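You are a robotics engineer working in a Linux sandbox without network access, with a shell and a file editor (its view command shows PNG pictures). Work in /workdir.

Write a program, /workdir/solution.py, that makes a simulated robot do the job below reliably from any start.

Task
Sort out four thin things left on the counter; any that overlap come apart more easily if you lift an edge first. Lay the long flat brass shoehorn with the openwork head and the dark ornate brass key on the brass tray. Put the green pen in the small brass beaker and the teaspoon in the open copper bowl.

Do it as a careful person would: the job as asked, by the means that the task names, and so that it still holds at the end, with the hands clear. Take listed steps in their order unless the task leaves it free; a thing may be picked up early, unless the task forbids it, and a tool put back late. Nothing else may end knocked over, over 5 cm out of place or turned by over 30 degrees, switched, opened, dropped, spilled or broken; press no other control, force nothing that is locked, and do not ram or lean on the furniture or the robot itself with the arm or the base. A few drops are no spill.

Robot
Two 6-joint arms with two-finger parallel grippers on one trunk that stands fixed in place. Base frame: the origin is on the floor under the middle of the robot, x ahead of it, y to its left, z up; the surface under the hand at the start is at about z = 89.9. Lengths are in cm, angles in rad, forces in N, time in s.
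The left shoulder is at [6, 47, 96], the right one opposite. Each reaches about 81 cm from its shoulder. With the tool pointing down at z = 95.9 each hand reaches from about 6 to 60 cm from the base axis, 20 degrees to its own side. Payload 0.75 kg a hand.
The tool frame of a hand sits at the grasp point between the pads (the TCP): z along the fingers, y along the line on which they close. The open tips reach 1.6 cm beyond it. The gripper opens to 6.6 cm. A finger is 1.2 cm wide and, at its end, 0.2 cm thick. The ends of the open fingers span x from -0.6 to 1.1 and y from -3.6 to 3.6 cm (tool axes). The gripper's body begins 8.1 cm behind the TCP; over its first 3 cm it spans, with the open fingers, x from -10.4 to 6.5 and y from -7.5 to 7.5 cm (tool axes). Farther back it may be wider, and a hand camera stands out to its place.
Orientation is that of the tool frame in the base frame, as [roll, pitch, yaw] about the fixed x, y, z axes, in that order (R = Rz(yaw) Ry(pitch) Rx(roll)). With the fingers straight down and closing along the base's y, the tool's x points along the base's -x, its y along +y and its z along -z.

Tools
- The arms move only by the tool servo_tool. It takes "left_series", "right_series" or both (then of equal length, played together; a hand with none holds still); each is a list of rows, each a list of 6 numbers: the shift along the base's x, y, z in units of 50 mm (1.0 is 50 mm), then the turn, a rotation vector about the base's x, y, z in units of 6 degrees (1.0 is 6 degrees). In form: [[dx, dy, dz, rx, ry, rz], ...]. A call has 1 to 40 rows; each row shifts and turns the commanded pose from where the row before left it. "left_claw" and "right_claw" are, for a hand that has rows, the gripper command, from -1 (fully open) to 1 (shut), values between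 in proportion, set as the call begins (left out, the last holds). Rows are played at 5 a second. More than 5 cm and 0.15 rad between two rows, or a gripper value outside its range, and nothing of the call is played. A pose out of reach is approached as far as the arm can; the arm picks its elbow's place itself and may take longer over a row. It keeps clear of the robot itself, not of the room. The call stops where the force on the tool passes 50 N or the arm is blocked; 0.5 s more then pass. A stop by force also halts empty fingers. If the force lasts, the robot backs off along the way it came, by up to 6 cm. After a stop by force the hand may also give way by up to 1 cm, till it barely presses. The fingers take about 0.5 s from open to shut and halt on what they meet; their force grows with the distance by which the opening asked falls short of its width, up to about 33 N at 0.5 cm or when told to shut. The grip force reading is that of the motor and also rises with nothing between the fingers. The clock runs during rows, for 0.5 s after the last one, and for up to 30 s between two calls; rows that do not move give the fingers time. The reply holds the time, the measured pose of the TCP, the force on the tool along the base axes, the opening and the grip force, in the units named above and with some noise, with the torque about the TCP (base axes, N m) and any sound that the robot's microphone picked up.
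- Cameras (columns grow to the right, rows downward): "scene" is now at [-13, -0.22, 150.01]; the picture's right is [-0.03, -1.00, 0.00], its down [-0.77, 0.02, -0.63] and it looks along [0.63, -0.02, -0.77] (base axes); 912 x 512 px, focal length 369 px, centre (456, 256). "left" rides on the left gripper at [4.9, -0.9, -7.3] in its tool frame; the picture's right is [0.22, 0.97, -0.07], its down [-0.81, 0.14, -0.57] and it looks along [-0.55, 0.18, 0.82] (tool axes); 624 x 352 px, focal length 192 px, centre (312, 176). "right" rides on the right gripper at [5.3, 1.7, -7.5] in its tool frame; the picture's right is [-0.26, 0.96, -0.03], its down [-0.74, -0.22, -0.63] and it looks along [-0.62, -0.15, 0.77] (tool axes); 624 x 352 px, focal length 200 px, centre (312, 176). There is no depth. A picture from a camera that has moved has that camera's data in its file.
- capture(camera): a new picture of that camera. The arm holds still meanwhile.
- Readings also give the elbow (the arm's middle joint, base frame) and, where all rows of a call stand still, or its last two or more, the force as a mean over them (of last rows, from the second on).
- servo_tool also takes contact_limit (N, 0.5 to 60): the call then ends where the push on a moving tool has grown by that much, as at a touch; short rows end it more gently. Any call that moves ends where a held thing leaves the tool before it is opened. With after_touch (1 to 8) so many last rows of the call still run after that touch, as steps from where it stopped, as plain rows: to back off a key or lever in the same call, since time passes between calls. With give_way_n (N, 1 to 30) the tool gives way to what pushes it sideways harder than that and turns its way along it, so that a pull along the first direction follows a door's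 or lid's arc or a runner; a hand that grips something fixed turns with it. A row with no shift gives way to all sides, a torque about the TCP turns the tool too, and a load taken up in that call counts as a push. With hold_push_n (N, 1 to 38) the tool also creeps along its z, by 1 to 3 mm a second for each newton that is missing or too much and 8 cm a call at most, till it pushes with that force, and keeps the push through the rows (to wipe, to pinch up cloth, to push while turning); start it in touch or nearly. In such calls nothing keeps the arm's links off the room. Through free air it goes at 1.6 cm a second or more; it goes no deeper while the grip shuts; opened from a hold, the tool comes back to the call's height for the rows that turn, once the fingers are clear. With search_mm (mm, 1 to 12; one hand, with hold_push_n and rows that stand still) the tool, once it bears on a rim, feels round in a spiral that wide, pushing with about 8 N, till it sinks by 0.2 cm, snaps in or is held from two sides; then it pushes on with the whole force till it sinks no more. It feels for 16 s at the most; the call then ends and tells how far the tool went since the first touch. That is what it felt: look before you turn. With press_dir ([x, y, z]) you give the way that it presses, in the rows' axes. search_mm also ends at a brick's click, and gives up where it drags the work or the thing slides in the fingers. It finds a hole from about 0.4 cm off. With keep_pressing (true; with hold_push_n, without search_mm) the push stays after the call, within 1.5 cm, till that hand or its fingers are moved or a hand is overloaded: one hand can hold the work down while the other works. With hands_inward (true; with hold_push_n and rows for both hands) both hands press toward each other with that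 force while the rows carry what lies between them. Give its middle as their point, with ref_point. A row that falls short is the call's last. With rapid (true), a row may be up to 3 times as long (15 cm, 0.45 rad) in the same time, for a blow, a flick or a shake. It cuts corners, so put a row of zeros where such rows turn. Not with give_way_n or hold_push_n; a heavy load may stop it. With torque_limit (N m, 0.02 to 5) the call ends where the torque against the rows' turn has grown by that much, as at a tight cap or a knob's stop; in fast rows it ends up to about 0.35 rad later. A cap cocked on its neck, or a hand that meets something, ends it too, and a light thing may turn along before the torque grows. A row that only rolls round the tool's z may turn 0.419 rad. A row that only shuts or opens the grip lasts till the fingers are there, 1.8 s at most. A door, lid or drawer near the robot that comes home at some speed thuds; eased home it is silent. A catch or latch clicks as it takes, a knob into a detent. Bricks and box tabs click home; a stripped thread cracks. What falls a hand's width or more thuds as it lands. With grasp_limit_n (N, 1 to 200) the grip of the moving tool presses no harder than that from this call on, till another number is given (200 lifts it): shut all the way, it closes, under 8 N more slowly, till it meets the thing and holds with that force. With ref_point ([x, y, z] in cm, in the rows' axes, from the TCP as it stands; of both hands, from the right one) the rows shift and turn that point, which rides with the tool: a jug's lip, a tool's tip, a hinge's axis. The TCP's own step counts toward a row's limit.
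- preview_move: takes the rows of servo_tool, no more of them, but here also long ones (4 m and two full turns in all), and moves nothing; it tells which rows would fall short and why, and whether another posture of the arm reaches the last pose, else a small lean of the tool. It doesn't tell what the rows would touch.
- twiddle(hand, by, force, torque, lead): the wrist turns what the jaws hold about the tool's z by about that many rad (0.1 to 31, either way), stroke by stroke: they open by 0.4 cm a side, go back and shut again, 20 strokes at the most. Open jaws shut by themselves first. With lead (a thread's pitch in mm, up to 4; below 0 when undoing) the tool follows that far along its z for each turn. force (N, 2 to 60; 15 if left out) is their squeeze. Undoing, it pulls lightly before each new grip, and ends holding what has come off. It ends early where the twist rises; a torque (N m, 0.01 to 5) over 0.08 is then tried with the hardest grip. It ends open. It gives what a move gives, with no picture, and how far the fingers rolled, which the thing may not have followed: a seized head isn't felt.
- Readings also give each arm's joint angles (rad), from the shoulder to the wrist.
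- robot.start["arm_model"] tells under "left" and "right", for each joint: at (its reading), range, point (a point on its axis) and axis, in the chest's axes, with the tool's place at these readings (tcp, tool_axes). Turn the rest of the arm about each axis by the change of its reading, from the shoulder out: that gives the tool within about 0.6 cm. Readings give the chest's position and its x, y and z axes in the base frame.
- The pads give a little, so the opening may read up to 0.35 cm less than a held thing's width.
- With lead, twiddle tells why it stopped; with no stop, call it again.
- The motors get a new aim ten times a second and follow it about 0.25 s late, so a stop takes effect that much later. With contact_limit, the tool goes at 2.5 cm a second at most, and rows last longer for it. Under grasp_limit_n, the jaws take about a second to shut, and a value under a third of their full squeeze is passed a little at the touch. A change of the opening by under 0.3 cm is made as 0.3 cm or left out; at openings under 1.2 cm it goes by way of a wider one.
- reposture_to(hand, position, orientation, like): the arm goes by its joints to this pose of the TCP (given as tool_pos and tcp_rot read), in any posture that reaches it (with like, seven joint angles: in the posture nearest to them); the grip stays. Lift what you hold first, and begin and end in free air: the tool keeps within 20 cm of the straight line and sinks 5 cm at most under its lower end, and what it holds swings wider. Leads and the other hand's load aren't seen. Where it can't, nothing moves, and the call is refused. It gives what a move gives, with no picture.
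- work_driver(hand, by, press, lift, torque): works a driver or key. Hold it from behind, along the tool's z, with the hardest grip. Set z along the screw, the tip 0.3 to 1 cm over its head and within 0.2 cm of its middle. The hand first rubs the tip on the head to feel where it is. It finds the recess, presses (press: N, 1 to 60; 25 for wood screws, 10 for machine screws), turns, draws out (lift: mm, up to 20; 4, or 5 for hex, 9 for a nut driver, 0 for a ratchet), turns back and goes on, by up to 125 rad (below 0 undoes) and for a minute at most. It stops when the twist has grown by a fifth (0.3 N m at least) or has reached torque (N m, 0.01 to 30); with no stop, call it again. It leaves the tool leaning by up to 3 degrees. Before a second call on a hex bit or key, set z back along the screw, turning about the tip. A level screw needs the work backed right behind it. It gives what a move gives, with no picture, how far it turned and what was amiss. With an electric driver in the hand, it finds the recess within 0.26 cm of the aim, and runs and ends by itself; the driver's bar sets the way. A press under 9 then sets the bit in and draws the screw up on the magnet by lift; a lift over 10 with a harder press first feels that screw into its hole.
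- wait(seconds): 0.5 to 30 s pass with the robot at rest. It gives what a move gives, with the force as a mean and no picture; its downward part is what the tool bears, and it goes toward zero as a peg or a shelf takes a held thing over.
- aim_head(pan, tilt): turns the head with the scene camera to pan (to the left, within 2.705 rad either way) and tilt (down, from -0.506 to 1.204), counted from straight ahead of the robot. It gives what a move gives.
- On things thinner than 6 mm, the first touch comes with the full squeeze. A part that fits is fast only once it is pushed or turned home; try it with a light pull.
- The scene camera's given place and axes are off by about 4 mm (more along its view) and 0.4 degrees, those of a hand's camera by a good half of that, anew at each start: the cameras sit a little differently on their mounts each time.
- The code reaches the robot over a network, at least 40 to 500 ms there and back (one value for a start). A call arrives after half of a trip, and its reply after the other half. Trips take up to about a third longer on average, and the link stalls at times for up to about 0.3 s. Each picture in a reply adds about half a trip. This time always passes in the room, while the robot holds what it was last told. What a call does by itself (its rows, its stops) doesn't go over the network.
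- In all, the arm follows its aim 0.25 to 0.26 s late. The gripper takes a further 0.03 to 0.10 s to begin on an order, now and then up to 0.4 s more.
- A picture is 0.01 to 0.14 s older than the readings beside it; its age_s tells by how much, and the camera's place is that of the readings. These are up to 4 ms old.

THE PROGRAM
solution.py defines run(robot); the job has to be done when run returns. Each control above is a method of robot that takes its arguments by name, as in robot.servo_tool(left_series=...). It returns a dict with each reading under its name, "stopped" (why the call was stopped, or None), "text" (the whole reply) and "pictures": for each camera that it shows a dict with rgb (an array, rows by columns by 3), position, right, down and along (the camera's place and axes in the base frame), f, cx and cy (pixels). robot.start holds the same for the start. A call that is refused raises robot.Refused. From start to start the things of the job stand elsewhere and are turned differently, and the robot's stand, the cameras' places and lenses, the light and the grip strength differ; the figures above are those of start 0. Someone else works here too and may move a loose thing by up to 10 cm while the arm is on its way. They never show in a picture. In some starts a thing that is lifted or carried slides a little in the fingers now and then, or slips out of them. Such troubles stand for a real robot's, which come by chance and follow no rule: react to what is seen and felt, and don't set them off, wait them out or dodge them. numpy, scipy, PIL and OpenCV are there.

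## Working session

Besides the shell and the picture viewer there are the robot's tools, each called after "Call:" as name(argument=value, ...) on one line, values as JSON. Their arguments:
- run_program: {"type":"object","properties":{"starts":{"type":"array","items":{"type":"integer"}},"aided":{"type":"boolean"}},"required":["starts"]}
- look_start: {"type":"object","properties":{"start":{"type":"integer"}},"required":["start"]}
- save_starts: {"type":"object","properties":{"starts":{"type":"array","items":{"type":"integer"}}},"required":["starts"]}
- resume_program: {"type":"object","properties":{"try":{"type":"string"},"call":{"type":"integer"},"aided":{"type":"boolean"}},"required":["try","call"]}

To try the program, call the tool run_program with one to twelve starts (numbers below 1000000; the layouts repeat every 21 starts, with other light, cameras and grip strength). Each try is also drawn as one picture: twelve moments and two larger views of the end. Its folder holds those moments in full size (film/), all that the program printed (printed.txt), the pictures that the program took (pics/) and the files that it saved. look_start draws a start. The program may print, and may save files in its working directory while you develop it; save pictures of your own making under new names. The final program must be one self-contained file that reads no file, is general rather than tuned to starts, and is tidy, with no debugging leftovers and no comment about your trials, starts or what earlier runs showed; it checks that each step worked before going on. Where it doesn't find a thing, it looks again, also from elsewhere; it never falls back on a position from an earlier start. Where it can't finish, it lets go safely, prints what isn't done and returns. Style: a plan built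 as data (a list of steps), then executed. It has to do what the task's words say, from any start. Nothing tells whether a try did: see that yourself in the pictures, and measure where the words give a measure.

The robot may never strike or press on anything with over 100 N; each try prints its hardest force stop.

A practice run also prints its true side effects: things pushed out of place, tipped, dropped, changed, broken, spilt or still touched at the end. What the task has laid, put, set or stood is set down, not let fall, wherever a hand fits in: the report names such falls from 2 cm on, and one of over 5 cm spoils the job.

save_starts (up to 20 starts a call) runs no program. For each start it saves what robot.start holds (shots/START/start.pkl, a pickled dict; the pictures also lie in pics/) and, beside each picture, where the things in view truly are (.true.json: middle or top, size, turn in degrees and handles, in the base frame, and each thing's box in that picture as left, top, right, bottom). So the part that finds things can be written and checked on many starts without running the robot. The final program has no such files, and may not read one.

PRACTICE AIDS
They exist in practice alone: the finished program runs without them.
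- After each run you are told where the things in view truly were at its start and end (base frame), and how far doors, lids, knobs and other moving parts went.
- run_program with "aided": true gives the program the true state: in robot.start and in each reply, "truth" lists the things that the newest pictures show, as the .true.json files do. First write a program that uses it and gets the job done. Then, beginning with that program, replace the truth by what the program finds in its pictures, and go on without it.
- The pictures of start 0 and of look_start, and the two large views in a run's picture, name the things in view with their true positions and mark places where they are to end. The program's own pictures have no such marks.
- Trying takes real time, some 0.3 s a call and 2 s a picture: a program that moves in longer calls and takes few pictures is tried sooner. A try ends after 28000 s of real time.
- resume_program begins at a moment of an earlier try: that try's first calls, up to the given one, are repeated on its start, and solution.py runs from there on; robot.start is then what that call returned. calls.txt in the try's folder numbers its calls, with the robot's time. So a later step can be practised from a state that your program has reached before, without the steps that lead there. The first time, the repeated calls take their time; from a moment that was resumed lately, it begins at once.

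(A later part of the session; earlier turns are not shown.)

Call:
run_program(starts=[5,7,8,9,11,12], aided=true)

```text
start 5: the program ran to its end; ended at 376 s after 260 calls; force stops 0; side effects: teaspoon was let fall 2 cm into its place; picture: runs/010_start5/film.png
truly, at the start (base frame, cm): brass big key middle [46.0, -18.8, 91.2], turned -86.0 degrees; tarnished brass tray middle [64.8, -19.5, 91.7], turned -86.0 degrees; teaspoon middle [51.7, -4.9, 91.6], turned -86.0 degrees; copper weighing bowl middle [59.7, 1.1, 93.4], turned -80.0 degrees; brass shoehorn middle [45.6, -6.5, 91.2], turned -6.0 degrees; pen middle [40.7, 9.4, 91.4], turned 53.0 degrees; brass beaker middle [62.7, 13.2, 94.7], turned -13.0 degrees; coin middle [52.2, 68.3, 91.0], turned 94.0 degrees; gift card middle [33.2, 80.5, 91.0], turned -6.0 degrees; coin middle [56.2, 69.1, 91.0], turned 94.0 degrees
truly, at the end (base frame, cm): brass big key middle [60.7, -16.2, 91.5], turned -10.0 degrees; tarnished brass tray middle [64.8, -19.5, 91.7], turned -86.0 degrees; teaspoon middle [60.1, 4.3, 94.7], turned -132.0 degrees; copper weighing bowl middle [59.5, 1.3, 93.4], turned -76.0 degrees; brass shoehorn middle [65.1, -18.7, 91.9], turned -24.0 degrees; pen middle [63.4, 13.3, 98.0], turned 164.0 degrees; brass beaker middle [61.5, 13.9, 94.7], turned -11.0 degrees; coin middle [52.2, 68.3, 91.0], turned 94.0 degrees; gift card middle [33.2, 80.5, 91.0], turned -6.0 degrees; card reader enter key middle [54.8, 73.4, 93.4], slid to -0.0 (shut 0.0, open 0.2); card reader cancel key middle [54.1, 76.6, 93.4], slid to -0.0 (shut 0.0, open 0.2)
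truly, parts that move: card reader enter key slides from 0 (shut) to 2 (open) mm: -0 at the start, -0 to -0 on the way, -0 at the end; card reader cancel key slides from 0 (shut) to 2 (open) mm: -0 at the start, -0 to -0 on the way, -0 at the end; card reader five key slides from 0 (shut) to 2 (open) mm: -0 at the start, -0 to -0 on the way, -0 at the end; right stock cupboard door turns from 0 (shut) to 108 (open) degrees: 0 at the start, 0 to 0 on the way, 0 at the end; counter kettle bail turns from 0 (shut) to 70 (open) degrees: 0 at the start, 0 to 0 on the way, 0 at the end; left hot plate heat dial turns from 210 (shut) to 0 (open) degrees: 210 at the start, 210 to 210 on the way, 210 at the end; counter pressure cooker yoke turns from 0 (shut) to 70 (open) degrees: 0 at the start, 0 to 0 on the way, 0 at the end; counter clamp spindle slides from 0 (shut) to 16 (open) mm: -0 at the start, -0 to -0 on the way, -0 at the end
The teaspoon, attempt 1: the fingers did not get round it
Done: shoehorn to the tray
Done: key to the tray
Done: pen to the beaker
Done: teaspoon to the bowl

start 7: the program ran to its end; ended at 362 s after 186 calls; force stops 0; side effects: none; picture: runs/010_start7/film.png
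truly, at the start (base frame, cm): brass big key middle [44.7, -10.7, 90.2], turned -86.0 degrees; tarnished brass tray middle [61.6, -11.7, 90.7], turned -96.0 degrees; teaspoon middle [50.4, 3.3, 90.7], turned -86.0 degrees; copper weighing bowl middle [63.7, 9.6, 92.5], turned 115.0 degrees; brass shoehorn middle [44.2, 1.6, 90.2], turned -6.0 degrees; pen middle [34.5, 17.0, 90.5], turned 16.0 degrees; brass beaker middle [61.2, 24.3, 93.7], turned -168.0 degrees
truly, at the end (base frame, cm): brass big key middle [57.7, -9.4, 90.5], turned -20.0 degrees; tarnished brass tray middle [61.6, -11.7, 90.7], turned -96.0 degrees; teaspoon middle [63.8, 7.5, 93.3], turned 97.0 degrees; copper weighing bowl middle [63.7, 9.7, 92.5], turned 115.0 degrees; brass shoehorn middle [60.6, -12.6, 91.1], turned -32.0 degrees; pen middle [61.0, 22.3, 97.1], turned 93.0 degrees; brass beaker middle [61.1, 24.2, 93.7], turned -167.0 degrees; coin middle [50.6, 76.5, 90.1], turned -86.0 degrees
truly, parts that move: right stock cupboard door turns from 0 (shut) to 108 (open) degrees: 0 at the start, 0 to 0 on the way, 0 at the end; counter kettle bail turns from 0 (shut) to 70 (open) degrees: 0 at the start, 0 to 0 on the way, 0 at the end; left hot plate heat dial turns from 210 (shut) to 0 (open) degrees: 210 at the start, 210 to 210 on the way, 210 at the end; right hot plate heat dial turns from 210 (shut) to 0 (open) degrees: 210 at the start, 210 to 210 on the way, 210 at the end; counter pressure cooker yoke turns from 0 (shut) to 70 (open) degrees: 0 at the start, 0 to 0 on the way, 0 at the end; counter clamp spindle slides from 0 (shut) to 16 (open) mm: -0 at the start, -0 to -0 on the way, -0 at the end; shop scale tare button slides from 0 (shut) to 2 (open) mm: -0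 at the start, -0 to -0 on the way, -0 at the end; counter pressure cooker clamp screw turns from 0 (shut) to 1080 (open) degrees: -0 at the start, -0 to -0 on the way, -0 at the end
The teaspoon, attempt 1: stopped in row 6 (left hand): the held thing left the tool; the commanded pose is now the measured one
Done: shoehorn to the tray
Done: key to the tray
Done: pen to the beaker
Done: teaspoon to the bowl

start 8: the program ran to its end; ended at 306 s after 158 calls; force stops 0; side effects: none; picture: runs/010_start8/film.png
truly, at the start (base frame, cm): brass big key middle [48.7, -27.6, 90.7], turned -83.0 degrees; tarnished brass tray middle [67.5, -27.4, 91.2], turned -83.0 degrees; teaspoon middle [53.9, -13.4, 91.1], turned -83.0 degrees; copper weighing bowl middle [60.2, -4.5, 92.9], turned -86.0 degrees; brass shoehorn middle [47.8, -15.3, 90.7], turned -3.0 degrees; pen middle [33.5, -6.0, 90.9], turned 84.0 degrees; brass beaker middle [66.3, 6.1, 94.2], turned 121.0 degrees; gift card middle [31.9, 71.1, 90.5], turned -3.0 degrees; coin middle [51.3, 59.8, 90.5], turned -83.0 degrees; card reader enter key middle [53.7, 64.9, 92.9], slid to -0.0 (shut 0.0, open 0.2); coin middle [55.3, 60.7, 90.5], turned -83.0 degrees; card reader cancel key middle [52.9, 68.1, 92.9], slid to -0.0 (shut 0.0, open 0.2); card reader five key middle [56.4, 67.3, 93.5], slid to -0.0 (shut 0.0, open 0.2)
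truly, at the end (base frame, cm): brass big key middle [64.1, -24.3, 91.0], turned -8.0 degrees; tarnished brass tray middle [67.6, -27.5, 91.2], turned -83.0 degrees; teaspoon middle [62.6, -2.5, 94.3], turned -119.0 degrees; copper weighing bowl middle [60.2, -4.5, 92.9], turned -86.0 degrees; brass shoehorn middle [67.9, -27.0, 91.2], turned -23.0 degrees; pen middle [68.5, 7.7, 97.5], turned 34.0 degrees; brass beaker middle [66.7, 6.6, 94.2], turned 124.0 degrees; gift card middle [31.9, 71.1, 90.5], turned -3.0 degrees; coin middle [51.3, 59.8, 90.5], turned -83.0 degrees; card reader enter key middle [53.7, 64.9, 92.9], slid to -0.0 (shut 0.0, open 0.2); coin middle [55.3, 60.7, 90.5], turned -83.0 degrees; card reader middle [60.4, 68.4, 93.1], turned -75.0 degrees
truly, parts that move: card reader enter key slides from 0 (shut) to 2 (open) mm: -0 at the start, -0 to -0 on the way, -0 at the end; card reader cancel key slides from 0 (shut) to 2 (open) mm: -0 at the start, -0 to -0 on the way, -0 at the end; card reader five key slides from 0 (shut) to 2 (open) mm: -0 at the start, -0 to -0 on the way, -0 at the end; right stock cupboard door turns from 0 (shut) to 108 (open) degrees: 0 at the start, 0 to 0 on the way, 0 at the end; counter kettle bail turns from 0 (shut) to 70 (open) degrees: 0 at the start, 0 to 0 on the way, 0 at the end; left hot plate heat dial turns from 210 (shut) to 0 (open) degrees: 210 at the start, 210 to 210 on the way, 210 at the end; counter pressure cooker yoke turns from 0 (shut) to 70 (open) degrees: 0 at the start, 0 to 0 on the way, 0 at the end; counter clamp spindle slides from 0 (shut) to 16 (open) mm: -0 at the start, -0 to -0 on the way, -0 at the end
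Done: shoehorn to the tray
Done: key to the tray
Done: pen to the beaker
Done: teaspoon to the bowl

start 9: the program ran to its end; ended at 757 s after 467 calls; force stops 0; side effects: brass shoehorn was dropped, not set down; brass shoehorn was let fall 9 cm into its place; picture: runs/010_start9/film.png
truly, at the start (base frame, cm): brass big key middle [43.6, -6.5, 89.3], turned -95.0 degrees; tarnished brass tray middle [62.1, -10.0, 89.8], turned -95.0 degrees; teaspoon middle [51.5, 6.4, 89.7], turned -95.0 degrees; copper weighing bowl middle [59.1, 13.4, 91.5], turned -79.0 degrees; brass shoehorn middle [45.1, 5.7, 89.3], turned -15.0 degrees; pen middle [36.6, 25.5, 89.5], turned 82.0 degrees; brass beaker middle [65.8, 23.7, 92.8], turned -153.0 degrees; steel teapot lid middle [60.7, -64.1, 100.3], turned 25.0 degrees; mug middle [62.9, -49.2, 93.8], turned 105.0 degrees; steel teapot middle [60.7, -64.1, 94.5], turned 25.0 degrees; top right unit drawer middle [49.0, -56.1, 76.9], slid to 0.0 (shut 0.0, open 47.5)
truly, at the end (base frame, cm): brass big key middle [60.1, -9.9, 90.5], turned 168.0 degrees; tarnished brass tray middle [61.5, -10.7, 89.8], turned -109.0 degrees; teaspoon middle [66.2, 15.1, 92.7], turned -107.0 degrees; copper weighing bowl middle [66.0, 13.1, 91.5], turned -76.0 degrees; brass shoehorn middle [62.2, -13.0, 90.8], turned 127.0 degrees; pen middle [67.3, 22.6, 96.2], turned 140.0 degrees; brass beaker middle [65.7, 23.8, 92.8], turned -155.0 degrees; steel teapot lid middle [60.7, -64.1, 100.3], turned 25.0 degrees; mug middle [62.9, -49.2, 93.8], turned 105.0 degrees; steel teapot middle [60.7, -64.1, 94.5], turned 25.0 degrees; top right unit drawer middle [49.0, -56.1, 76.9], slid to 0.0 (shut 0.0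, open 47.5); guarantee card middle [62.7, -27.6, 89.1], turned -5.0 degrees; counter samovar tap key middle [52.6, -84.5, 104.6], turned to 0.0 degrees (shut 0.0, open 90.0)
truly, parts that move: top right unit drawer slides from 0 (shut) to 475 (open) mm: 0 at the start, 0 to 0 on the way, 0 at the end; counter samovar tap key turns from 0 (shut) to 90 (open) degrees: 0 at the start, 0 to 0 on the way, 0 at the end; left stock cupboard door turns from 0 (shut) to 108 (open) degrees: 0 at the start, 0 to 0 on the way, 0 at the end; counter kettle bail turns from 0 (shut) to 70 (open) degrees: 0 at the start, 0 to 0 on the way, 0 at the end; left hot plate heat dial turns from 210 (shut) to 0 (open) degrees: 210 at the start, 210 to 210 on the way, 210 at the end; right stock cupboard door turns from 0 (shut) to 108 (open) degrees: 0 at the start, 0 to 0 on the way, 0 at the end; right hot plate heat dial turns from 210 (shut) to 0 (open) degrees: 210 at the start, 210 to 210 on the way, 210 at the end; counter pressure cooker yoke turns from 0 (shut) to 70 (open) degrees: 0 at the start, 0 to 0 on the way, 0 at the end
The shoehorn, attempt 2: a pose was out of reach
The key, attempt 1: it is not between the fingers
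The key, attempt 2: it is not between the fingers
Not done: shoehorn to the tray
Done: key to the tray
Done: pen to the beaker
Done: teaspoon to the bowl

start 11: the program ran to its end; ended at 293 s after 158 calls; force stops 0; side effects: none; picture: runs/010_start11/film.png
truly, at the start (base frame, cm): brass big key middle [46.2, -16.9, 91.0], turned -84.0 degrees; tarnished brass tray middle [64.3, -17.6, 91.5], turned -87.0 degrees; teaspoon middle [51.4, -2.8, 91.5], turned -84.0 degrees; copper weighing bowl middle [58.6, 5.3, 93.2], turned -88.0 degrees; brass shoehorn middle [45.3, -4.7, 91.0], turned -4.0 degrees; pen middle [41.5, 14.6, 91.2], turned 41.0 degrees; brass beaker middle [62.5, 15.2, 94.5], turned 168.0 degrees; coin middle [49.1, 70.4, 90.9], turned -84.0 degrees; coin middle [53.0, 71.4, 90.9], turned -84.0 degrees; card reader enter key middle [51.5, 75.6, 93.2], slid to -0.0 (shut 0.0, open 0.2); gift card middle [29.7, 81.8, 90.8], turned -4.0 degrees; card reader cancel key middle [50.6, 78.7, 93.2], slid to -0.0 (shut 0.0, open 0.2)
truly, at the end (base frame, cm): brass big key middle [60.7, -13.3, 91.3], turned -11.0 degrees; tarnished brass tray middle [64.3, -17.6, 91.5], turned -87.0 degrees; teaspoon middle [60.4, 6.8, 94.5], turned -138.0 degrees; copper weighing bowl middle [58.5, 5.0, 93.2], turned -90.0 degrees; brass shoehorn middle [64.7, -17.3, 91.6], turned -27.0 degrees; pen middle [64.0, 13.9, 97.9], turned 148.0 degrees; brass beaker middle [62.5, 15.2, 94.5], turned 168.0 degrees; coin middle [49.1, 70.4, 90.9], turned -84.0 degrees; coin middle [53.0, 71.4, 90.9], turned -84.0 degrees; gift card middle [29.7, 81.8, 90.8], turned -4.0 degrees; card reader cancel key middle [50.6, 78.7, 93.2], slid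 to -0.0 (shut 0.0, open 0.2); shop scale tare button middle [71.5, 47.3, 97.2], slid to -0.0 (shut 0.0, open 0.2)
truly, parts that move: card reader enter key slides from 0 (shut) to 2 (open) mm: -0 at the start, -0 to -0 on the way, -0 at the end; card reader cancel key slides from 0 (shut) to 2 (open) mm: -0 at the start, -0 to -0 on the way, -0 at the end; card reader five key slides from 0 (shut) to 2 (open) mm: -0 at the start, -0 to -0 on the way, -0 at the end; shop scale tare button slides from 0 (shut) to 2 (open) mm: -0 at the start, -0 to -0 on the way, -0 at the end; right stock cupboard door turns from 0 (shut) to 108 (open) degrees: 0 at the start, 0 to 0 on the way, 0 at the end; counter kettle bail turns from 0 (shut) to 70 (open) degrees: 0 at the start, 0 to 0 on the way, 0 at the end; left hot plate heat dial turns from 210 (shut) to 0 (open) degrees: 210 at the start, 210 to 210 on the way, 210 at the end; left stock cupboard door turns from 0 (shut) to 108 (open) degrees: 0 at the start, 0 to 0 on the way, 0 at the end
Done: shoehorn to the tray
Done: key to the tray
Done: pen to the beaker
Done: teaspoon to the bowl

start 12: the program ran to its end; ended at 274 s after 161 calls; force stops 0; side effects: none; picture: runs/010_start12/film.png
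truly, at the start (base frame, cm): brass big key middle [41.0, -18.3, 90.3], turned -90.0 degrees; tarnished brass tray middle [59.5, -21.1, 90.8], turned -90.0 degrees; teaspoon middle [47.7, -4.8, 90.8], turned -90.0 degrees; copper weighing bowl middle [60.0, 4.5, 92.6], turned -167.0 degrees; brass shoehorn middle [41.4, -6.0, 90.3], turned -10.0 degrees; pen middle [40.8, 8.5, 90.6], turned -15.0 degrees; brass beaker middle [54.1, 20.7, 93.8], turned -72.0 degrees
truly, at the end (base frame, cm): brass big key middle [56.1, -18.5, 90.6], turned -12.0 degrees; tarnished brass tray middle [59.5, -21.1, 90.8], turned -90.0 degrees; teaspoon middle [60.5, 6.5, 93.7], turned -118.0 degrees; copper weighing bowl middle [59.6, 4.7, 92.6], turned -162.0 degrees; brass shoehorn middle [59.4, -22.4, 91.2], turned -28.0 degrees; pen middle [54.7, 22.0, 97.2], turned -135.0 degrees; brass beaker middle [53.7, 20.2, 93.8], turned -71.0 degrees; coin middle [53.2, 68.3, 90.2], turned -90.0 degrees; guarantee card middle [61.8, -37.7, 90.2], turned 0.0 degrees; mug middle [63.9, -59.2, 94.8], turned 110.0 degrees; coin middle [57.2, 68.8, 90.2], turned -90.0 degrees; gift card middle [35.2, 81.7, 90.1], turned -10.0 degrees; card reader enter key middle [56.2, 73.1, 92.5], slid to -0.0 (shut 0.0, open 0.2); card reader cancel key middle [55.7, 76.4, 92.5], slid to -0.0 (shut 0.0, open 0.2)
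truly, parts that move: card reader enter key slides from 0 (shut) to 2 (open) mm: -0 at the start, -0 to -0 on the way, -0 at the end; card reader cancel key slides from 0 (shut) to 2 (open) mm: -0 at the start, -0 to -0 on the way, -0 at the end; right stock cupboard door turns from 0 (shut) to 108 (open) degrees: 0 at the start, 0 to 0 on the way, 0 at the end; counter kettle bail turns from 0 (shut) to 70 (open) degrees: 0 at the start, 0 to 0 on the way, 0 at the end; left hot plate heat dial turns from 210 (shut) to 0 (open) degrees: 210 at the start, 210 to 210 on the way, 210 at the end; shop scale tare button slides from 0 (shut) to 2 (open) mm: -0 at the start, -0 to -0 on the way, -0 at the end; counter pressure cooker yoke turns from 0 (shut) to 70 (open) degrees: 0 at the start, 0 to 0 on the way, 0 at the end; counter clamp spindle slides from 0 (shut) to 16 (open) mm: -0 at the start, -0 to -0 on the way, -0 at the end
Done: shoehorn to the tray
Done: key to the tray
Done: pen to the beaker
Done: teaspoon to the bowl
```

```bash
cd /workdir; python3 rep.py 10
```

```text
== 10.11
 #4 t7  co.49 be.70 bo.63 tr.70 pe.62T.02 ke.52T.13 sh.68T.17 te.62T.05  lev -0.70 [ 1.09 -0.24]
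 #20 t40  co.48 be.70 bo.63 tr.70 pe.62T.02A.62 ke.52T.12A.52 sh.66T.18A.66 te.62T.06A.61  lev 0.05 [ 0.24 -0.23]
   shoehorn r>tray c3.0 g2.2 l21 c0 s-1| 0.54 0.43 0.40 0.35 e[ 0.1 -0.1  0. ] w0.75 m0.57/0.1 m0.50/0.2 down dz0.1 sag0.0 w0.72 err[ 0.8 -0.3 -0. ] 
 #54 t104  co.49 be.69 bo.63 tr.70 pe.61T.03A.61 ke.53T.17A.53 sh.45T.50A.46 te.62T.14A.62  lev 0.05 [ 0.25 -0.25]
   key r>tray c3.5 g-0.2 l-7 c0 s-1| 0.67 0.47 0.42 0.35 e[ 0.  -0.1  0. ] w0.88 m0.53/0.3 m0.41/0.7 down dz0.1 sag0.4 w0.88 err[0.5 0.  0. ] 
 #86 t160  co.48 be.70 bo.63 tr.71 pe.61T.05A.62 ke.36T.37A.36 sh.43T.48A.43 te.62T.15A.62  lev 0.05 [ 0.26 -0.11]
   pen l>beaker c0.8 g-2.6 l14 c0 s+1| 0.60 0.56 0.56 0.53 e[ 0.2  0.1 -0. ] w1.05 m0.71/0.3 m0.47/0.2 down dz0.0 sag2.7 w1.05 err[-0.4 -0.5 -0.1] 
 #122 t227  co.49 be.69 bo.63 tr.70 peV.29 pe.11T.04A.08 ke.35T.33A.34 sh.43T.48A.43 te.61T.03A.61  lev 0.05 [ 0.3  -0.17]
   teaspoon r>bowl c9.4 g0.3 l-14 c-14 s+1| 0.66 0.60 0.61 0.56 e[ 0. -0.  0.] w0.50 m0.43/0.4 m0.29/0.3 down dz-0.2 sag0.3 w0.50 err[-0.   0.1 -0.3] 
 #158 t292  co.49 be.69 bo.61 tr.70 peV.30 teV.46 pe.09T.05A.08 ke.34T.34A.34 sh.43T.47A.43 te.24T.03A.16  lev 0.05 [ 0.36 -0.1 ]
== 10.12
 #4 t10  co.51 be.66 bo.60 tr.64 pe.56T.01 ke.60T.11 sh.72T.22 te.58T.04  lev -0.10 [ 0.08 -0.65]
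 #23 t45  co.51 be.66 bo.59 tr.62 pe.61T.02A.61 ke.57T.13A.57 sh.72T.18A.73 te.59T.05A.59  lev -0.05 [ 0.06 -0.68]
   shoehorn r>tray c0.5 g2.2 l-7 c0 s+1| 0.66 0.61 0.59 0.60 e[ 0.  -0.1  0. ] w0.71 m0.56/0.3 m0.49/0.1 down dz0.2 sag-0.6 w0.71 err[-0.2 -1.3  0.1] 
 #57 t98  co.51 be.65 bo.59 tr.64 pe.60T.04A.60 ke.59T.22A.59 sh.65T.66A.65 te.59T.04A.59  lev -0.05 [ 0.03 -0.7 ]
   key r>tray c0.8 g-0.2 l-0 c0 s-1| 0.65 0.45 0.44 0.39 e[-0. -0.  0.] w0.84 m0.53/0.2 m0.40/0.4 down dz-0.1 sag0.1 w0.84 err[ 0.1 -0.5 -0. ] 
 #89 t150  co.52 be.66 bo.60 tr.66 pe.60T.05A.60 ke.47T.47A.47 sh.64T.65A.64 te.59T.05A.59  lev -0.05 [-0.12 -0.71]
   pen l>beaker c1.0 g-2.6 l-7 c0 s-1| 0.65 0.55 0.58 0.54 e[ 0.1 -0.1  0.1] w1.08 m0.42/0.2 m0.10/2.1 down dz0.1 sag-0.8 w1.05 err[-0.1  0.9 -0.8] beaker moved [-0.4 -0.5]
 #126 t214  co.52 be.62 bo.60 tr.63 peV.36 pe.14T.05A.06 ke.48T.48A.48 sh.66T.67A.66 te.57T.03A.57  lev -0.05 [-0.17 -0.73]
   teaspoon r>bowl c7.1 g0.3 l-14 c0 s+1| 0.63 0.56 0.56 0.57 e[-0.6  0.1  0.2] w0.47 m0.44/0.6 m0.33/0.5 down dz-0.0 sag0.1 w0.47 err[-0.6 -0.4 -0.3] bowl moved [-0.4  0.2]
 #161 t274  co.52 be.63 bo.57 tr.66 peV.34 teV.42 pe.10T.05A.06 ke.47T.47A.47 sh.65T.65A.65 te.17T.02A.17  lev -0.05 [-0.14 -0.71]
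== 10.5
 #4 t7  co.49 be.67 bo.57 tr.63 pe.58T.02 ke.57T.10 sh.71T.14 te.47T.13  lev -0.90 [0.94 0.29]
 #21 t38  co.49 be.68 bo.57 tr.64 pe.60T.02A.60 ke.57T.12A.57 sh.71T.17A.72 te.46T.05A.46  lev -0.14 [0.04 0.52]
   shoehorn r>tray c2.9 g2.2 l21 c0 s-1| 0.64 0.50 0.44 0.36 e[ 0.4 -0.  -0.2] w0.76 m0.47/0.4 m0.43/0.8 down dz-0.0 sag-0.4 w0.76 err[0.2 1.1 0.5] 
 #55 t95  co.49 be.67 bo.57 tr.63 pe.60T.04A.60 ke.56T.20A.56 sh.43T.41A.43 te.46T.09A.46  lev -0.14 [0.05 0.53]
   key r>tray c3.2 g-0.2 l-0 c0 s-1| 0.64 0.46 0.43 0.37 e[-0.  -0.1  0.1] w0.85 m0.45/0.4 m0.36/0.7 down dz0.0 sag0.2 w0.85 err[-0.3  1.3  0.4] 
 #88 t144  co.49 be.67 bo.57 tr.63 pe.60T.04A.60 ke.41T.36A.41 sh.43T.42A.44 te.46T.10A.46  lev -0.14 [0.03 0.61]
   pen l>beaker c0.9 g-2.6 l14 c0 s+1| 0.64 0.54 0.54 0.54 e[-0. -0.  0.] w1.10 m0.69/0.0 m0.34/1.4 down dz-0.1 sag1.6 w0.86 err[ 0.8  0.  -0.6] beaker moved [-1.2  0.7]
 #122 t202  co.49 be.63 bo.57 tr.63 peV.27 pe.08T.04A.09 ke.42T.35A.42 sh.45T.44A.46 te.50T.12A.50  lev -0.14 [0.13 0.65]
   teaspoon r>bowl c8.1 g0.3 l-20 c-14 s+1| 0.64 0.62 0.61 0.40 0.44 0.60 0.41 0.48 0.59 0.42 !!!take t268 the fingers did not get round it 
 #184 t276  co.49 be.63 bo.58 tr.63 peV.26 pe.08T.04A.09 ke.40T.35A.39 sh.45T.42A.44 te.46T.12A.46  lev -0.14 [0.08 0.56]
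   teaspoon r>bowl c8.0 g0.3 l-20 c-14 s+1| 0.62 0.51 0.58 0.40 0.42 0.58 0.42 0.44 0.60 0.47 e[-0.2 -0.  -0.3] w0.16 m0.43/0.1 m0.31/0.5 down dz-0.1 sag-0.4 w0.16 err[-0.4  0.4  1.6] 
 #260 t376  co.49 be.63 bo.53 tr.63 peV.27 teV.41 pe.08T.04A.08 ke.39T.35A.35 sh.44T.43A.44 te.28T.04A.18  lev -0.14 [0.   0.59]
== 10.7
 #4 t10  co.51 be.69 bo.61 tr.65 pe.63T.09 ke.60T.13 sh.68T.23 te.59T.27  lev 0.00 [-0.62 -0.84]
 #23 t48  co.51 be.69 bo.61 tr.66 pe.63T.09A.63 ke.59T.13A.60 sh.69T.22A.69 te.59T.27A.59  lev 0.04 [-0.68 -0.85]
   shoehorn r>tray c2.4 g2.2 l-21 c0 s+1| 0.61 0.49 0.46 0.45 e[ 0.2 -0.   0.3] w0.73 m0.56/0.1 m0.52/0.1 down dz0.5 sag-1.2 w0.73 err[-1.1 -0.9 -0. ] 
 #56 t106  co.51 be.69 bo.61 tr.65 pe.64T.09A.64 ke.55T.14A.55 sh.49T.56A.49 te.59T.26A.59  lev 0.04 [-0.68 -0.86]
   key r>tray c3.3 g-0.2 l-7 c0 s-1| 0.63 0.45 0.37 0.32 e[0.  0.  0.1] w0.83 m0.52/0.2 m0.40/0.4 down dz-0.1 sag-0.1 w0.83 err[-0.7 -1.1 -0.6] 
 #89 t165  co.51 be.69 bo.61 tr.65 pe.64T.09A.64 ke.44T.44A.44 sh.48T.56A.48 te.59T.27A.59  lev 0.04 [-0.68 -0.86]
   pen l>beaker c1.0 g-2.6 l7 c0 s+1| 0.55 0.53 0.52 0.52 e[-0.3 -0.  -0.1] w1.09 m0.71/0.2 m0.50/0.6 down dz0.0 sag1.1 w1.09 err[-0.9 -1.1 -0.1] 
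 #125 t235  co.52 be.65 bo.61 tr.65 peV.19 pe.11T.09A.08 ke.44T.44A.44 sh.51T.63A.53 te.59T.27A.59  lev 0.04 [-0.66 -0.88]
   teaspoon l>bowl c5.1 g-2.2 l14 c-7 s+1| 0.53 0.47 0.48 0.47 e[-0.1 -0.   0.1] w0.60 !!!bring t274 the held thing left the tool; the  
 #150 t288  co.52 be.66 bo.61 tr.65 peV.20 pe.11T.09A.08 ke.44T.44A.44 sh.46T.56A.47 te.51T.27A.51  lev 0.04 [-0.66 -0.92]
   teaspoon l>bowl c3.7 g-2.2 l-0 c-7 s+1| 0.43 0.29 0.23 0.29 e[ 0.5 -0.1  0. ] w0.62 m0.49/0.5 m0.18/0.6 down dz-0.1 sag0.9 w0.60 err[-0.9 -0.9 -0.2] 
 #186 t361  co.52 be.66 bo.55 tr.65 peV.21 teV.25 pe.09T.09A.08 ke.44T.44A.44 sh.48T.56A.48 te.26T.25A.17  lev 0.04 [-0.68 -0.91]
== 10.8
 #4 t6  co.42 be.63 bo.52 tr.73 pe.61T.01 ke.61T.15 sh.67T.20 te.38T.01  lev -0.40 [ 1.12 -0.38]
 #21 t41  co.42 be.62 bo.51 tr.73 pe.61T.01A.61 ke.61T.11A.61 sh.67T.20A.67 te.37T.01A.37  lev 0.06 [ 0.65 -0.38]
   shoehorn r>tray c2.7 g2.2 l14 c0 s-1| 0.50 0.38 0.34 0.31 e[ 0.1 -0.1  0.1] w0.74 m0.56/0.3 m0.55/0.5 down dz0.1 sag0.1 w0.74 err[ 1.2 -0.7 -0.5] 
 #53 t104  co.42 be.62 bo.51 tr.73 pe.61T.01A.61 ke.59T.23A.60 sh.33T.46A.33 te.38T.02A.38  lev 0.06 [ 0.73 -0.26]
   key r>tray c2.5 g-0.2 l-0 c0 s-1| 0.71 0.51 0.49 0.47 e[ 0.  -0.1 -0. ] w0.85 m0.44/0.4 m0.37/0.8 down dz0.0 sag0.9 w0.85 err[ 1.1 -0.8 -0.5] 
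 #86 t162  co.42 be.62 bo.52 tr.73 pe.61T.06A.61 ke.41T.41A.41 sh.33T.47A.33 te.37T.04A.37  lev 0.06 [ 0.69 -0.24]
   pen l>beaker c4.0 g2.6 l-14 c0 s+1| 0.71 0.70 0.70 0.67 e[-0.2 -0.2  0.1] w0.84 m0.57/0.4 m0.23/0.5 down dz0.7 sag-0.8 w0.84 err[ 1.1  1.  -0.2] beaker moved [0.4 0.5]
 #125 t239  co.46 be.60 bo.51 tr.73 peV.32 pe.08T.06A.08 ke.43T.42A.43 sh.31T.46A.31 te.38T.07A.38  lev 0.06 [ 0.74 -0.34]
   teaspoon r>bowl c2.9 g0.3 l7 c7 s-1| 0.57 0.61 0.59 0.54 e[-0.3  0.  -0. ] w0.49 m0.43/0.0 m0.30/0.2 down dz-0.0 sag1.7 w0.49 err[ 1.  -0.5 -0.7] 
 #158 t305  co.46 be.61 bo.50 tr.73 peV.31 teV.47 pe.06T.05A.07 ke.40T.40A.42 sh.32T.45A.32 te.10T.03A.12  lev 0.06 [ 0.75 -0.48]
== 10.9
 #4 t6  co.41 be.56 bo.57 tr.68 pe.61T.04 ke.57T.11 sh.57T.18 te.37T.14  lev 1.00 [-0.85 -1.41] BAD beaker [-1.11 -2.15]
 #26 t42  co.42 be.56 bo.58 tr.68 pe.62T.02A.62 ke.54T.09A.54 sh.58T.11A.58 te.37T.15A.37  lev -0.04 [ 0.42 -1.33]
   shoehorn r>tray c3.4 g2.2 l-28 c0 s+1| 0.59 0.40 0.44 0.42 e[0.1 0.1 0.1] w0.74 m0.52/0.2 m0.49/0.4 down dz0.8 sag-2.0 w0.74 err[ 0.3 -1.8  0.2] 
 #60 t97  co.42 be.56 bo.57 tr.66 pe.62T.03A.62 ke.58T.19A.58 sh.37T.54A.37 te.37T.07A.37  lev -0.04 [ 0.41 -1.18]
   shoehorn r>tray c4.8 g2.2 l28 c0 s-1| 0.38 0.29 !!!take t115 a pose was out of reach 
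 #71 t129  co.41 be.55 bo.57 tr.67 pe.62T.03A.62 ke.59T.17A.59 sh.39T.55A.39 te.38T.07A.38  lev -0.04 [ 0.39 -1.27]
   shoehorn r>tray c4.8 g2.2 l28 c0 s-1| 0.45 0.34 0.30 0.29 0.35 0.32 0.30 0.35 0.30 0.19 e[-0.1  0.2 -0. ] w2.74 m0.47/1.8 m0.51/0.1 m0.45/0.3 down dz0.1 sag0.5 w2.65 err[ 0.8 -0.8  1. ] tray moved [-1.  -1.4]
 #143 t232  co.41 be.56 bo.57 tr.66 pe.62T.04A.62 ke.57T.22A.57 sh.39T.52A.39 te.36T.10A.36  lev -0.04 [ 0.41 -1.24]
   shoehorn r>tray c3.1 g2.2 l-21 c0 s+1| 0.66 0.42 0.40 0.45 e[-0.1 -0.   0.2] w1.38 m0.50/0.7 m0.49/0.3 down dz0.9 sag-2.2 w0.29 err[ 0.4 -2.2  0.8] tray moved [-0.2  0.4]
 #176 t284  co.41 be.54 bo.57 tr.66 pe.62T.04A.62 ke.59T.22A.59 sh.42T.54A.42 te.38T.12A.38  lev -0.04 [ 0.4  -1.34]
   shoehorn r>tray c3.2 g2.2 l-28 c0 s+1| 0.67 0.42 0.42 0.40 e[-0.1 -0.2  0.2] w0.86 m0.50/0.5 m0.44/0.3 down dz0.2 sag-0.9 w0.80 err[ 0.1 -2.1  0.6] tray moved [0.4 0.1]
 #211 t337  co.41 be.57 bo.57 tr.57 pe.62T.05A.62 ke.59T.18A.59 sh.29T.46A.30 te.38T.24A.38  lev -0.04 [ 0.41 -1.28]
   shoehorn r>tray c3.1 g2.2 l-28 c0 s+1| 0.65 0.44 0.42 0.39 e[0.4 0.  0. ] w0.74 m0.47/0.0 m0.40/0.2 down dz0.2 sag-0.9 w0.72 err[ 0.1 -2.1  0.7] 
 #244 t388  co.41 be.55 bo.58 tr.50 pe.62T.05A.62 ke.56T.11A.56 sh.25T.42A.24 te.38T.26A.38  lev -0.04 [ 0.41 -1.2 ]
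   shoehorn r>tray c3.1 g2.2 l-28 c0 s+1| 0.65 0.43 0.41 0.39 e[0.2 0.  0.1] w0.73 m0.51/0.1 m0.47/0.3 down dz0.2 sag-1.2 w0.72 err[ 0.  -2.1  0.6] 
 #278 t439  co.41 be.56 bo.57 tr.44 pe.62T.04A.62 ke.54T.18A.54 sh.33T.55A.34 te.38T.25A.38  lev -0.04 [ 0.41 -1.23]
   shoehorn r>tray c3.1 g2.2 l-28 c0 s+1| 0.67 0.44 0.41 0.38 e[ 0.1 -0.2  0.2] w0.83 m0.52/0.3 m0.54/0.3 down dz0.8 sag-1.9 w0.76 err[ 0.5 -2.3  1.2] tray moved [-0.3  0.2]
 #311 t489  co.42 be.55 bo.57 tr.51 pe.62T.04A.62 ke.57T.13A.57 sh.27T.35A.24 te.37T.18A.37  lev -0.04 [ 0.4  -1.23] BAD shoehorn [ 1.24 -1.91]
   key r>tray c4.4 g-0.2 l7 c0 s+1| 0.48 0.47 0.38 0.38 e[-0.6  0.   0.2] !!!take t518 it is not between the fingers 
 #334 t532  co.41 be.56 bo.57 tr.51 pe.62T.03A.62 ke.58T.13A.58 sh.26T.35A.23 te.37T.20A.37  lev -0.04 [ 0.41 -1.2 ] BAD shoehorn [ 1.28 -1.91]
   key r>tray c4.5 g-0.2 l7 c0 s+1| 0.47 0.41 0.43 0.34 e[-0.5  0.1  0.2] !!!take t560 it is not between the fingers 
 #357 t574  co.41 be.56 bo.56 tr.54 pe.61T.05A.61 ke.58T.13A.58 sh.28T.33A.27 te.37T.17A.37  lev -0.04 [ 0.41 -1.21] BAD shoehorn [ 1.22 -1.95]
   key r>tray c4.6 g-0.2 l7 c0 s-1| 0.65 0.42 0.37 0.35 e[-0.  -0.  -0.1] w0.98 m0.42/0.6 m0.38/0.5 down dz-0.3 sag3.4 w0.98 err[ 0.4 -2.6 -0.4] 
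 #386 t624  co.42 be.56 bo.57 tr.49 pe.62T.04A.62 ke.30T.30A.30 sh.28T.23A.15 te.38T.22A.38  lev -0.04 [ 0.48 -1.32]
   pen l>beaker c0.9 g-2.6 l14 c0 s+1| 0.51 0.59 0.56 0.53 e[-0.  -0.1  0.1] w1.07 m0.58/0.0 m0.38/0.1 down dz0.0 sag0.1 w1.06 err[ 0.7 -1.1  0.5] 
 #425 t686  co.42 be.58 bo.58 tr.51 peV.27 pe.07T.04A.07 ke.30T.30A.30 sh.24T.23A.18 te.36T.22A.36  lev -0.04 [ 0.48 -1.41]
   teaspoon l>bowl c3.7 g0.3 l14 c-14 s+1| 0.63 0.47 0.46 0.42 e[ 0.1  0.  -0.1] w0.47 m0.38/8.5 m0.27/0.3 m0.09/9.5 down dz0.3 sag-1.5 w0.48 err[ 0.7 -0.9 -0.3] bowl moved [ 6.9 -0.3]
 #467 t757  co.41 be.59 bo.48 tr.50 peV.29 teV.37 pe.07T.04A.08 ke.32T.32A.32 sh.28T.21A.15 te.22T.23A.11  lev -0.04 [ 0.48 -1.32]
```

```bash
cd /workdir && ls && cat mk.sh && cat src/a_base.py src/c_arm.py
```

```text
dev.py
ed.py
mk.sh
mont.py
pics
probe_head.txt
rep.py
runs
shots
solution.py
src
start0
sv.py
t1.py
t10.py
t11.py
t2.py
t3.py
t4.py
t5.py
t6.py
t7.py
t8.py
t9.py
tmp
trace.py
cat src/a_base.py src/c_arm.py src/b_vision.py src/d_plan.py src/e_job.py $1 > solution.py; python3 -c "import solution"; wc -l solution.py
"""Sorts a shoehorn, a key, a pen and a teaspoon onto a tray, into a beaker and into a bowl.

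Lengths are in cm, angles in degrees and poses are 4 x 4 matrices in the base frame.
A thing's own frame lies on the surface under its middle, with x along its length.
"""
import copy
import re
from collections import Counter, namedtuple

import cv2
import numpy as np
from scipy.spatial.transform import Rotation

Step = namedtuple("Step", "item place")
PLAN = [
    Step("shoehorn", "tray"),
    Step("key", "tray"),
    Step("pen", "beaker"),
    Step("teaspoon", "bowl"),
]

# A place to take an item by: its x and height, the jaws' opening, and how far the fingers
# may lean along the item and cant across it without weakening the hold.
Grip = namedtuple("Grip", "x height opening lean cant")
# discs: (x, radius) of circles that cover the item; width: at its grips; height: of its axis.
Item = namedtuple("Item", "discs width height grips")
ITEMS = {
    "shoehorn": Item([(-11, 1.1), (-9, 0.9), (-7, 0.7), (-5, 0.5), (-3, 0.4), (-1, 0.4), (1, 0.4),
                      (3, 0.5), (6, 2.4), (7.7, 2.4), (11, 1)], 0.7, 0.35, [Grip(2.2, 0.35, 2.8, 28, 0)]),
    "key": Item([(-4.8, 1), (-2.8, 1), (-0.7, 0.4), (2.1, 2.5), (4.4, 1.5)], 0.7, 0.3,
                [Grip(-0.2, 0.3, 2.6, 14, 0)]),
    "pen": Item([(x, 0.6) for x in np.linspace(-6.5, 6.5, 9)], 1.0, 0.5,
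                [Grip(-2.6, 0.5, 3.2, 35, 0), Grip(2.6, 0.5, 3.2, 35, 0)]),
    "teaspoon": Item([(-6.5, 0.5), (-4.5, 0.5), (-2.5, 0.4), (-0.5, 0.3), (1.5, 0.3), (4, 1.4), (5.7, 1.3)],
                     0.5, 0.8, [Grip(0.3, 1.1, 2.6, 35, 14), Grip(-2.2, 0.65, 2.6, 35, 14)]),
}
# Walls of the round vessels as (radius, height), from the foot to the rim.
WALLS = {
    "beaker": [(2.3, 0.0), (2.7, 1.8), (3.1, 4.0), (3.3, 7.5)],
    "bowl": [(3.2, 0.0), (4.6, 1.0), (5.4, 3.0), (5.9, 5.0)],
}
FLOORS = {"beaker": 1.0, "bowl": 0.5, "tray": 0.4}
TRAY_HALF, TRAY_FLOOR_HALF, TRAY_HEIGHT = np.array([13.0, 9.0]), np.array([10.3, 6.2]), 1.5


class Setback(Exception):
    """An action did not work out; the step starts again from a fresh look."""


# ---------------------------------------------------------------- geometry

def shift(x=0.0, y=0.0, z=0.0):
    offset = np.stack(np.broadcast_arrays(x, y, z), -1)
    pose = np.tile(np.eye(4), offset.shape[:-1] + (1, 1))
    pose[..., :3, 3] = offset
    return pose


def turn(axis, angle):
    angle = np.radians(angle)
    i, j = {"x": (1, 2), "y": (2, 0), "z": (0, 1)}[axis]
    pose = np.tile(np.eye(4), np.shape(angle) + (1, 1))
    pose[..., i, i] = pose[..., j, j] = np.cos(angle)
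    pose[..., j, i], pose[..., i, j] = np.sin(angle), -np.sin(angle)
    return pose


def apply(pose, points):
    """Points (n x 3) as seen from outside each of the poses."""
    return np.asarray(points) @ np.swapaxes(pose[..., :3, :3], -1, -2) + pose[..., None, :3, 3]


def combinations(*values):
    return [a.ravel() for a in np.meshgrid(*values, indexing="ij")]


def heading(pose):
    return np.degrees(np.arctan2(pose[..., 1, 0], pose[..., 0, 0]))


def difference(start, end):
    """The shift and the rotation vector that lead from one pose to another."""
    rotation = Rotation.from_matrix(end[:3, :3] @ start[:3, :3].T)
    return end[:3, 3] - start[:3, 3], rotation.as_rotvec(degrees=True)


def length(vectors):
    return np.linalg.norm(vectors, axis=-1)


def apart(first, second):
    """The distance between two poses, seen from above."""
    return length((first - second)[..., :2, 3])


def excess(value, limit):
    return np.maximum(value - limit, 0)


# ---------------------------------------------------------------- arms

DOWN = turn("y", 180)
UPPER_ARM, FOREARM, HAND, FINGERTIP, FULL_OPENING = 30.59, 30.0, 19.98, 1.6, 6.6
# The parts of the hand as balls (x, y, z, radius) in the tool frame; a finger's y is from its pad.
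FINGER_BALLS = ([(0.25, 0.1, 1, 0.6)] + [(x, 0.6, -0.5, 0.75) for x in (-0.3, 0.8)]
                + [(x, y, -2, 0.85) for x in (-0.6, 1.1) for y in (0.7, 1.6)]
                + [(x, y, z, 1) for x in (-0.8, 1.2) for y in (0.8, 2.3) for z in (-3.7, -6.2)])
BODY_BALLS = [(x, y, -10.4, 2.4) for x in (-1, 1) for y in (-5.4, -1.8, 1.8, 5.4)] + [
    (5.4, 0, -7.9, 1.6), (-5, 0, -13, 2.2), (-8.3, 0, -12.3, 3), (0, 0, -15, 3.6), (0, 0, -20, 5.5)]


class Arm:
    def __init__(self, robot, side):
        self.robot, self.side, self.reading = robot, side, robot.start
        model = robot.start["arm_model"][side]
        self.shoulder = np.add(robot.start["chest position"], model["point"][1])
        self.rest = shift(*(self.shoulder + [24, 0, 18])) @ DOWN
        self.lookout = shift(*(self.shoulder * [1, 0.3, 1] + [24, 0, 18])) @ DOWN
        self.command = self.pose
        self.camera = apply(np.linalg.inv(self.pose), [robot.start["pictures"][side]["position"]])[0]

    @property
    def pose(self):
        pose = shift(*self.reading[self.side + "_tool_pos"])
        pose[:3, :3] = Rotation.from_euler("xyz", self.reading[self.side + "_tcp_rot"]).as_matrix()
        return pose

    @property
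    def height(self):
        return self.pose[2, 3]

    @property
    def sag(self):
        return self.command[2, 3] - self.height

    @property
    def opening(self):
        return self.reading[self.side + "_gripper_width"]

    @property
    def push(self):
        return self.reading[self.side + "_wrist_force"][2]

    def wrist(self, pose):
        """The wrist's place, from the shoulder."""
        return pose[..., :3, 3] - HAND * pose[..., :3, 2] - self.shoulder

    def angles(self, pose):
        """The forearm's swing and dip and the wrist's roll, bend and spin at a tool pose."""
        wrist = self.wrist(pose)
        span = length(wrist)
        swing = np.degrees(np.arctan2(wrist[..., 1], wrist[..., 0]))
        corner = (span ** 2 + FOREARM ** 2 - UPPER_ARM ** 2) / (2 * span * FOREARM)
        dip = np.degrees(np.arccos(np.clip(corner, -1, 1)) - np.arcsin(wrist[..., 2] / span))
        m = turn("y", -dip) @ turn("z", -swing) @ pose @ turn("y", -90)
        joints = np.degrees([np.arctan2(m[..., 1, 0], -m[..., 2, 0]),
                             np.arccos(np.clip(m[..., 0, 0], -1, 1)),
                             np.arctan2(m[..., 0, 1], m[..., 0, 2])])
        return np.stack([swing, dip, *joints])

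    def strain(self, pose):
        """A cost that grows toward the arm's limits and is infinite beyond them."""
        span = length(self.wrist(pose))
        _, _, roll, bend, spin = np.abs(self.angles(pose))
        within = (span < 59.5) & (span > 20) & (bend > 14) & (bend < 120) & (spin < 165) & (roll < 95)
        cost = (excess(span, 56.5) / 2) ** 2 + (excess(spin, 120) / 50) ** 2 + (excess(30, bend) / 12) ** 2
        return np.where(within, cost + (roll / 70) ** 2, np.inf)

    def within_reach(self, pose, reach=60.0):
        """The pose, drawn level toward the shoulder as far as the arm's length demands."""
        wrist = self.wrist(pose)
        share = np.sqrt(reach ** 2 - wrist[..., 2] ** 2) / length(wrist[..., :2])
        back = wrist * np.minimum(share - 1, 0)[..., None]
        return shift(back[..., 0], back[..., 1]) @ pose

    def balls(self, opening):
        """Balls that cover the fingers, and balls that cover the rest of the hand."""
        fingers = [(x, side * (opening / 2 + y), z, r) for side in (-1, 1) for x, y, z, r in FINGER_BALLS]
        return np.array(fingers), np.array(BODY_BALLS + [(*(self.camera + [0.4, 0, -0.6]), 1.4)])

    def outline(self, pose, opening):
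        """Centres and radii of balls that cover the hand and the forearm, in the base frame."""
        hand = np.concatenate(self.balls(opening))
        swing, dip = self.angles(pose)[:2]
        forearm = apply(turn("z", swing) @ turn("y", dip), np.outer(np.linspace(0, -FOREARM, 9), [1, 0, 0]))
        forearm += (self.wrist(pose) + self.shoulder)[..., None, :]
        return np.concatenate([apply(pose, hand[:, :3]), forearm], -2), np.r_[hand[:, 3], [3.6] * 9]

    def between(self, start, end, stride=3.0):
        """Poses on the straight way to a pose, turning as the wrist's joints allow."""
        first, last = self.angles(start), self.angles(end)
        way = end[:3, 3] - start[:3, 3]
        count = int(max(length(way) / stride, length(last - first) / 5)) + 1
        share = np.arange(1, count + 1) / count
        swing, dip, roll, bend, spin = first[:, None] + np.outer(last - first, share)
        poses = (shift(*(start[:3, 3, None] + np.outer(way, share))) @ turn("z", swing) @ turn("y", dip)
                 @ turn("x", roll) @ turn("y", bend) @ turn("x", spin) @ turn("y", 90))
        return self.within_reach(poses, 60.3)

    def follow(self, poses, opening=None, pause=1):
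        """Commands the poses in turn; the opening is set as the move begins."""
        moves, previous = [], self.command
        for pose in [*poses, *[poses[-1]] * pause]:
            offset, rotation = difference(previous, pose)
            parts = int(max(length(offset) / 4.5, length(rotation) / 8)) + 1
            moves += [((np.r_[offset / 5, rotation / 6] / parts).tolist(), pose)] * parts
            previous = pose
        grip = {} if opening is None else {self.side + "_claw": float(1 - 2 * opening / FULL_OPENING)}
        for first in range(0, len(moves), 40):
            rows, reached = zip(*moves[first:first + 40])
            try:
                self.reading = self.robot.servo_tool(**{self.side + "_series": list(rows)}, **grip)
            except self.robot.Refused as refusal:
                raise Setback(f"a move was refused: {refusal}") from refusal
            self.command = reached[-1]
            shortfall = max(map(float, re.findall(r"short by ([\d.]+) cm", self.reading["text"])), default=0)
            if self.reading["stopped"] or shortfall > 0.5:
                self.command = self.pose
                raise Setback(self.reading["stopped"] or "a pose was out of reach")

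    def move(self, pose, opening=None, stride=2.0):
        self.follow(self.between(self.command, pose, stride), opening)

    def set_opening(self, opening):
        self.follow([self.command], opening, pause=3)

    def aim(self, pose, height):
        """Commands this height over the pose, making up for how far the soft joints leave the tool aside."""
        trail = self.command[:2, 3] - self.pose[:2, 3]
        self.move(shift(*np.clip(trail, -0.8, 0.8), height - pose[2, 3]) @ pose, stride=0.5)

    def heave(self, rise):
        """Commands the tool higher by the shoulder alone, so that it doesn't scrape while that joint sticks."""
        reach = self.command[:3, 3] - self.shoulder
        hinge = shift(*self.shoulder) @ turn("z", self.angles(self.command)[0])
        angle = np.degrees(rise / (reach @ hinge[:3, 0]))
        self.follow(hinge @ turn("y", -angle * np.linspace(0, 1, 5)[1:]) @ np.linalg.inv(hinge) @ self.command)

    def lift_off(self, rise):
        wanted = self.height + rise
        for _ in range(5):
            if self.height < wanted - 0.4:
                self.heave(wanted - self.height + max(0.5 - self.sag, 0))

    def rise_to(self, pose):
        """Goes to a pose and commands it higher for as long as the arm sags below it."""
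        self.aim(pose, pose[2, 3] + max(self.sag, 0))
        for _ in range(4):
            missing = pose[2, 3] - self.height
            if missing < 0.5:
                return
            self.aim(pose, self.command[2, 3] + missing + 0.3)

    def lower_to(self, pose, reserve=0.0):
        """Lowers the tool to a pose and at most the reserve beyond; tells whether it met something."""
        heights = [self.height]
        while self.height > pose[2, 3] - reserve + 0.15:
            step = np.clip(0.7 * (self.height - pose[2, 3] - reserve), 0.3 + 0.2 * max(self.sag, 0), 2.5)
            self.aim(pose, self.command[2, 3] - step)
            heights.append(self.height)
            stalled = len(heights) > 2 and heights[-3] - self.height < 0.15
            plain = self.push > 15 or (not reserve and self.height < pose[2, 3] + 1)
            if self.sag < (-2.0 if not stalled else -0.5 if plain else -1.2):
                return True
        return False
```

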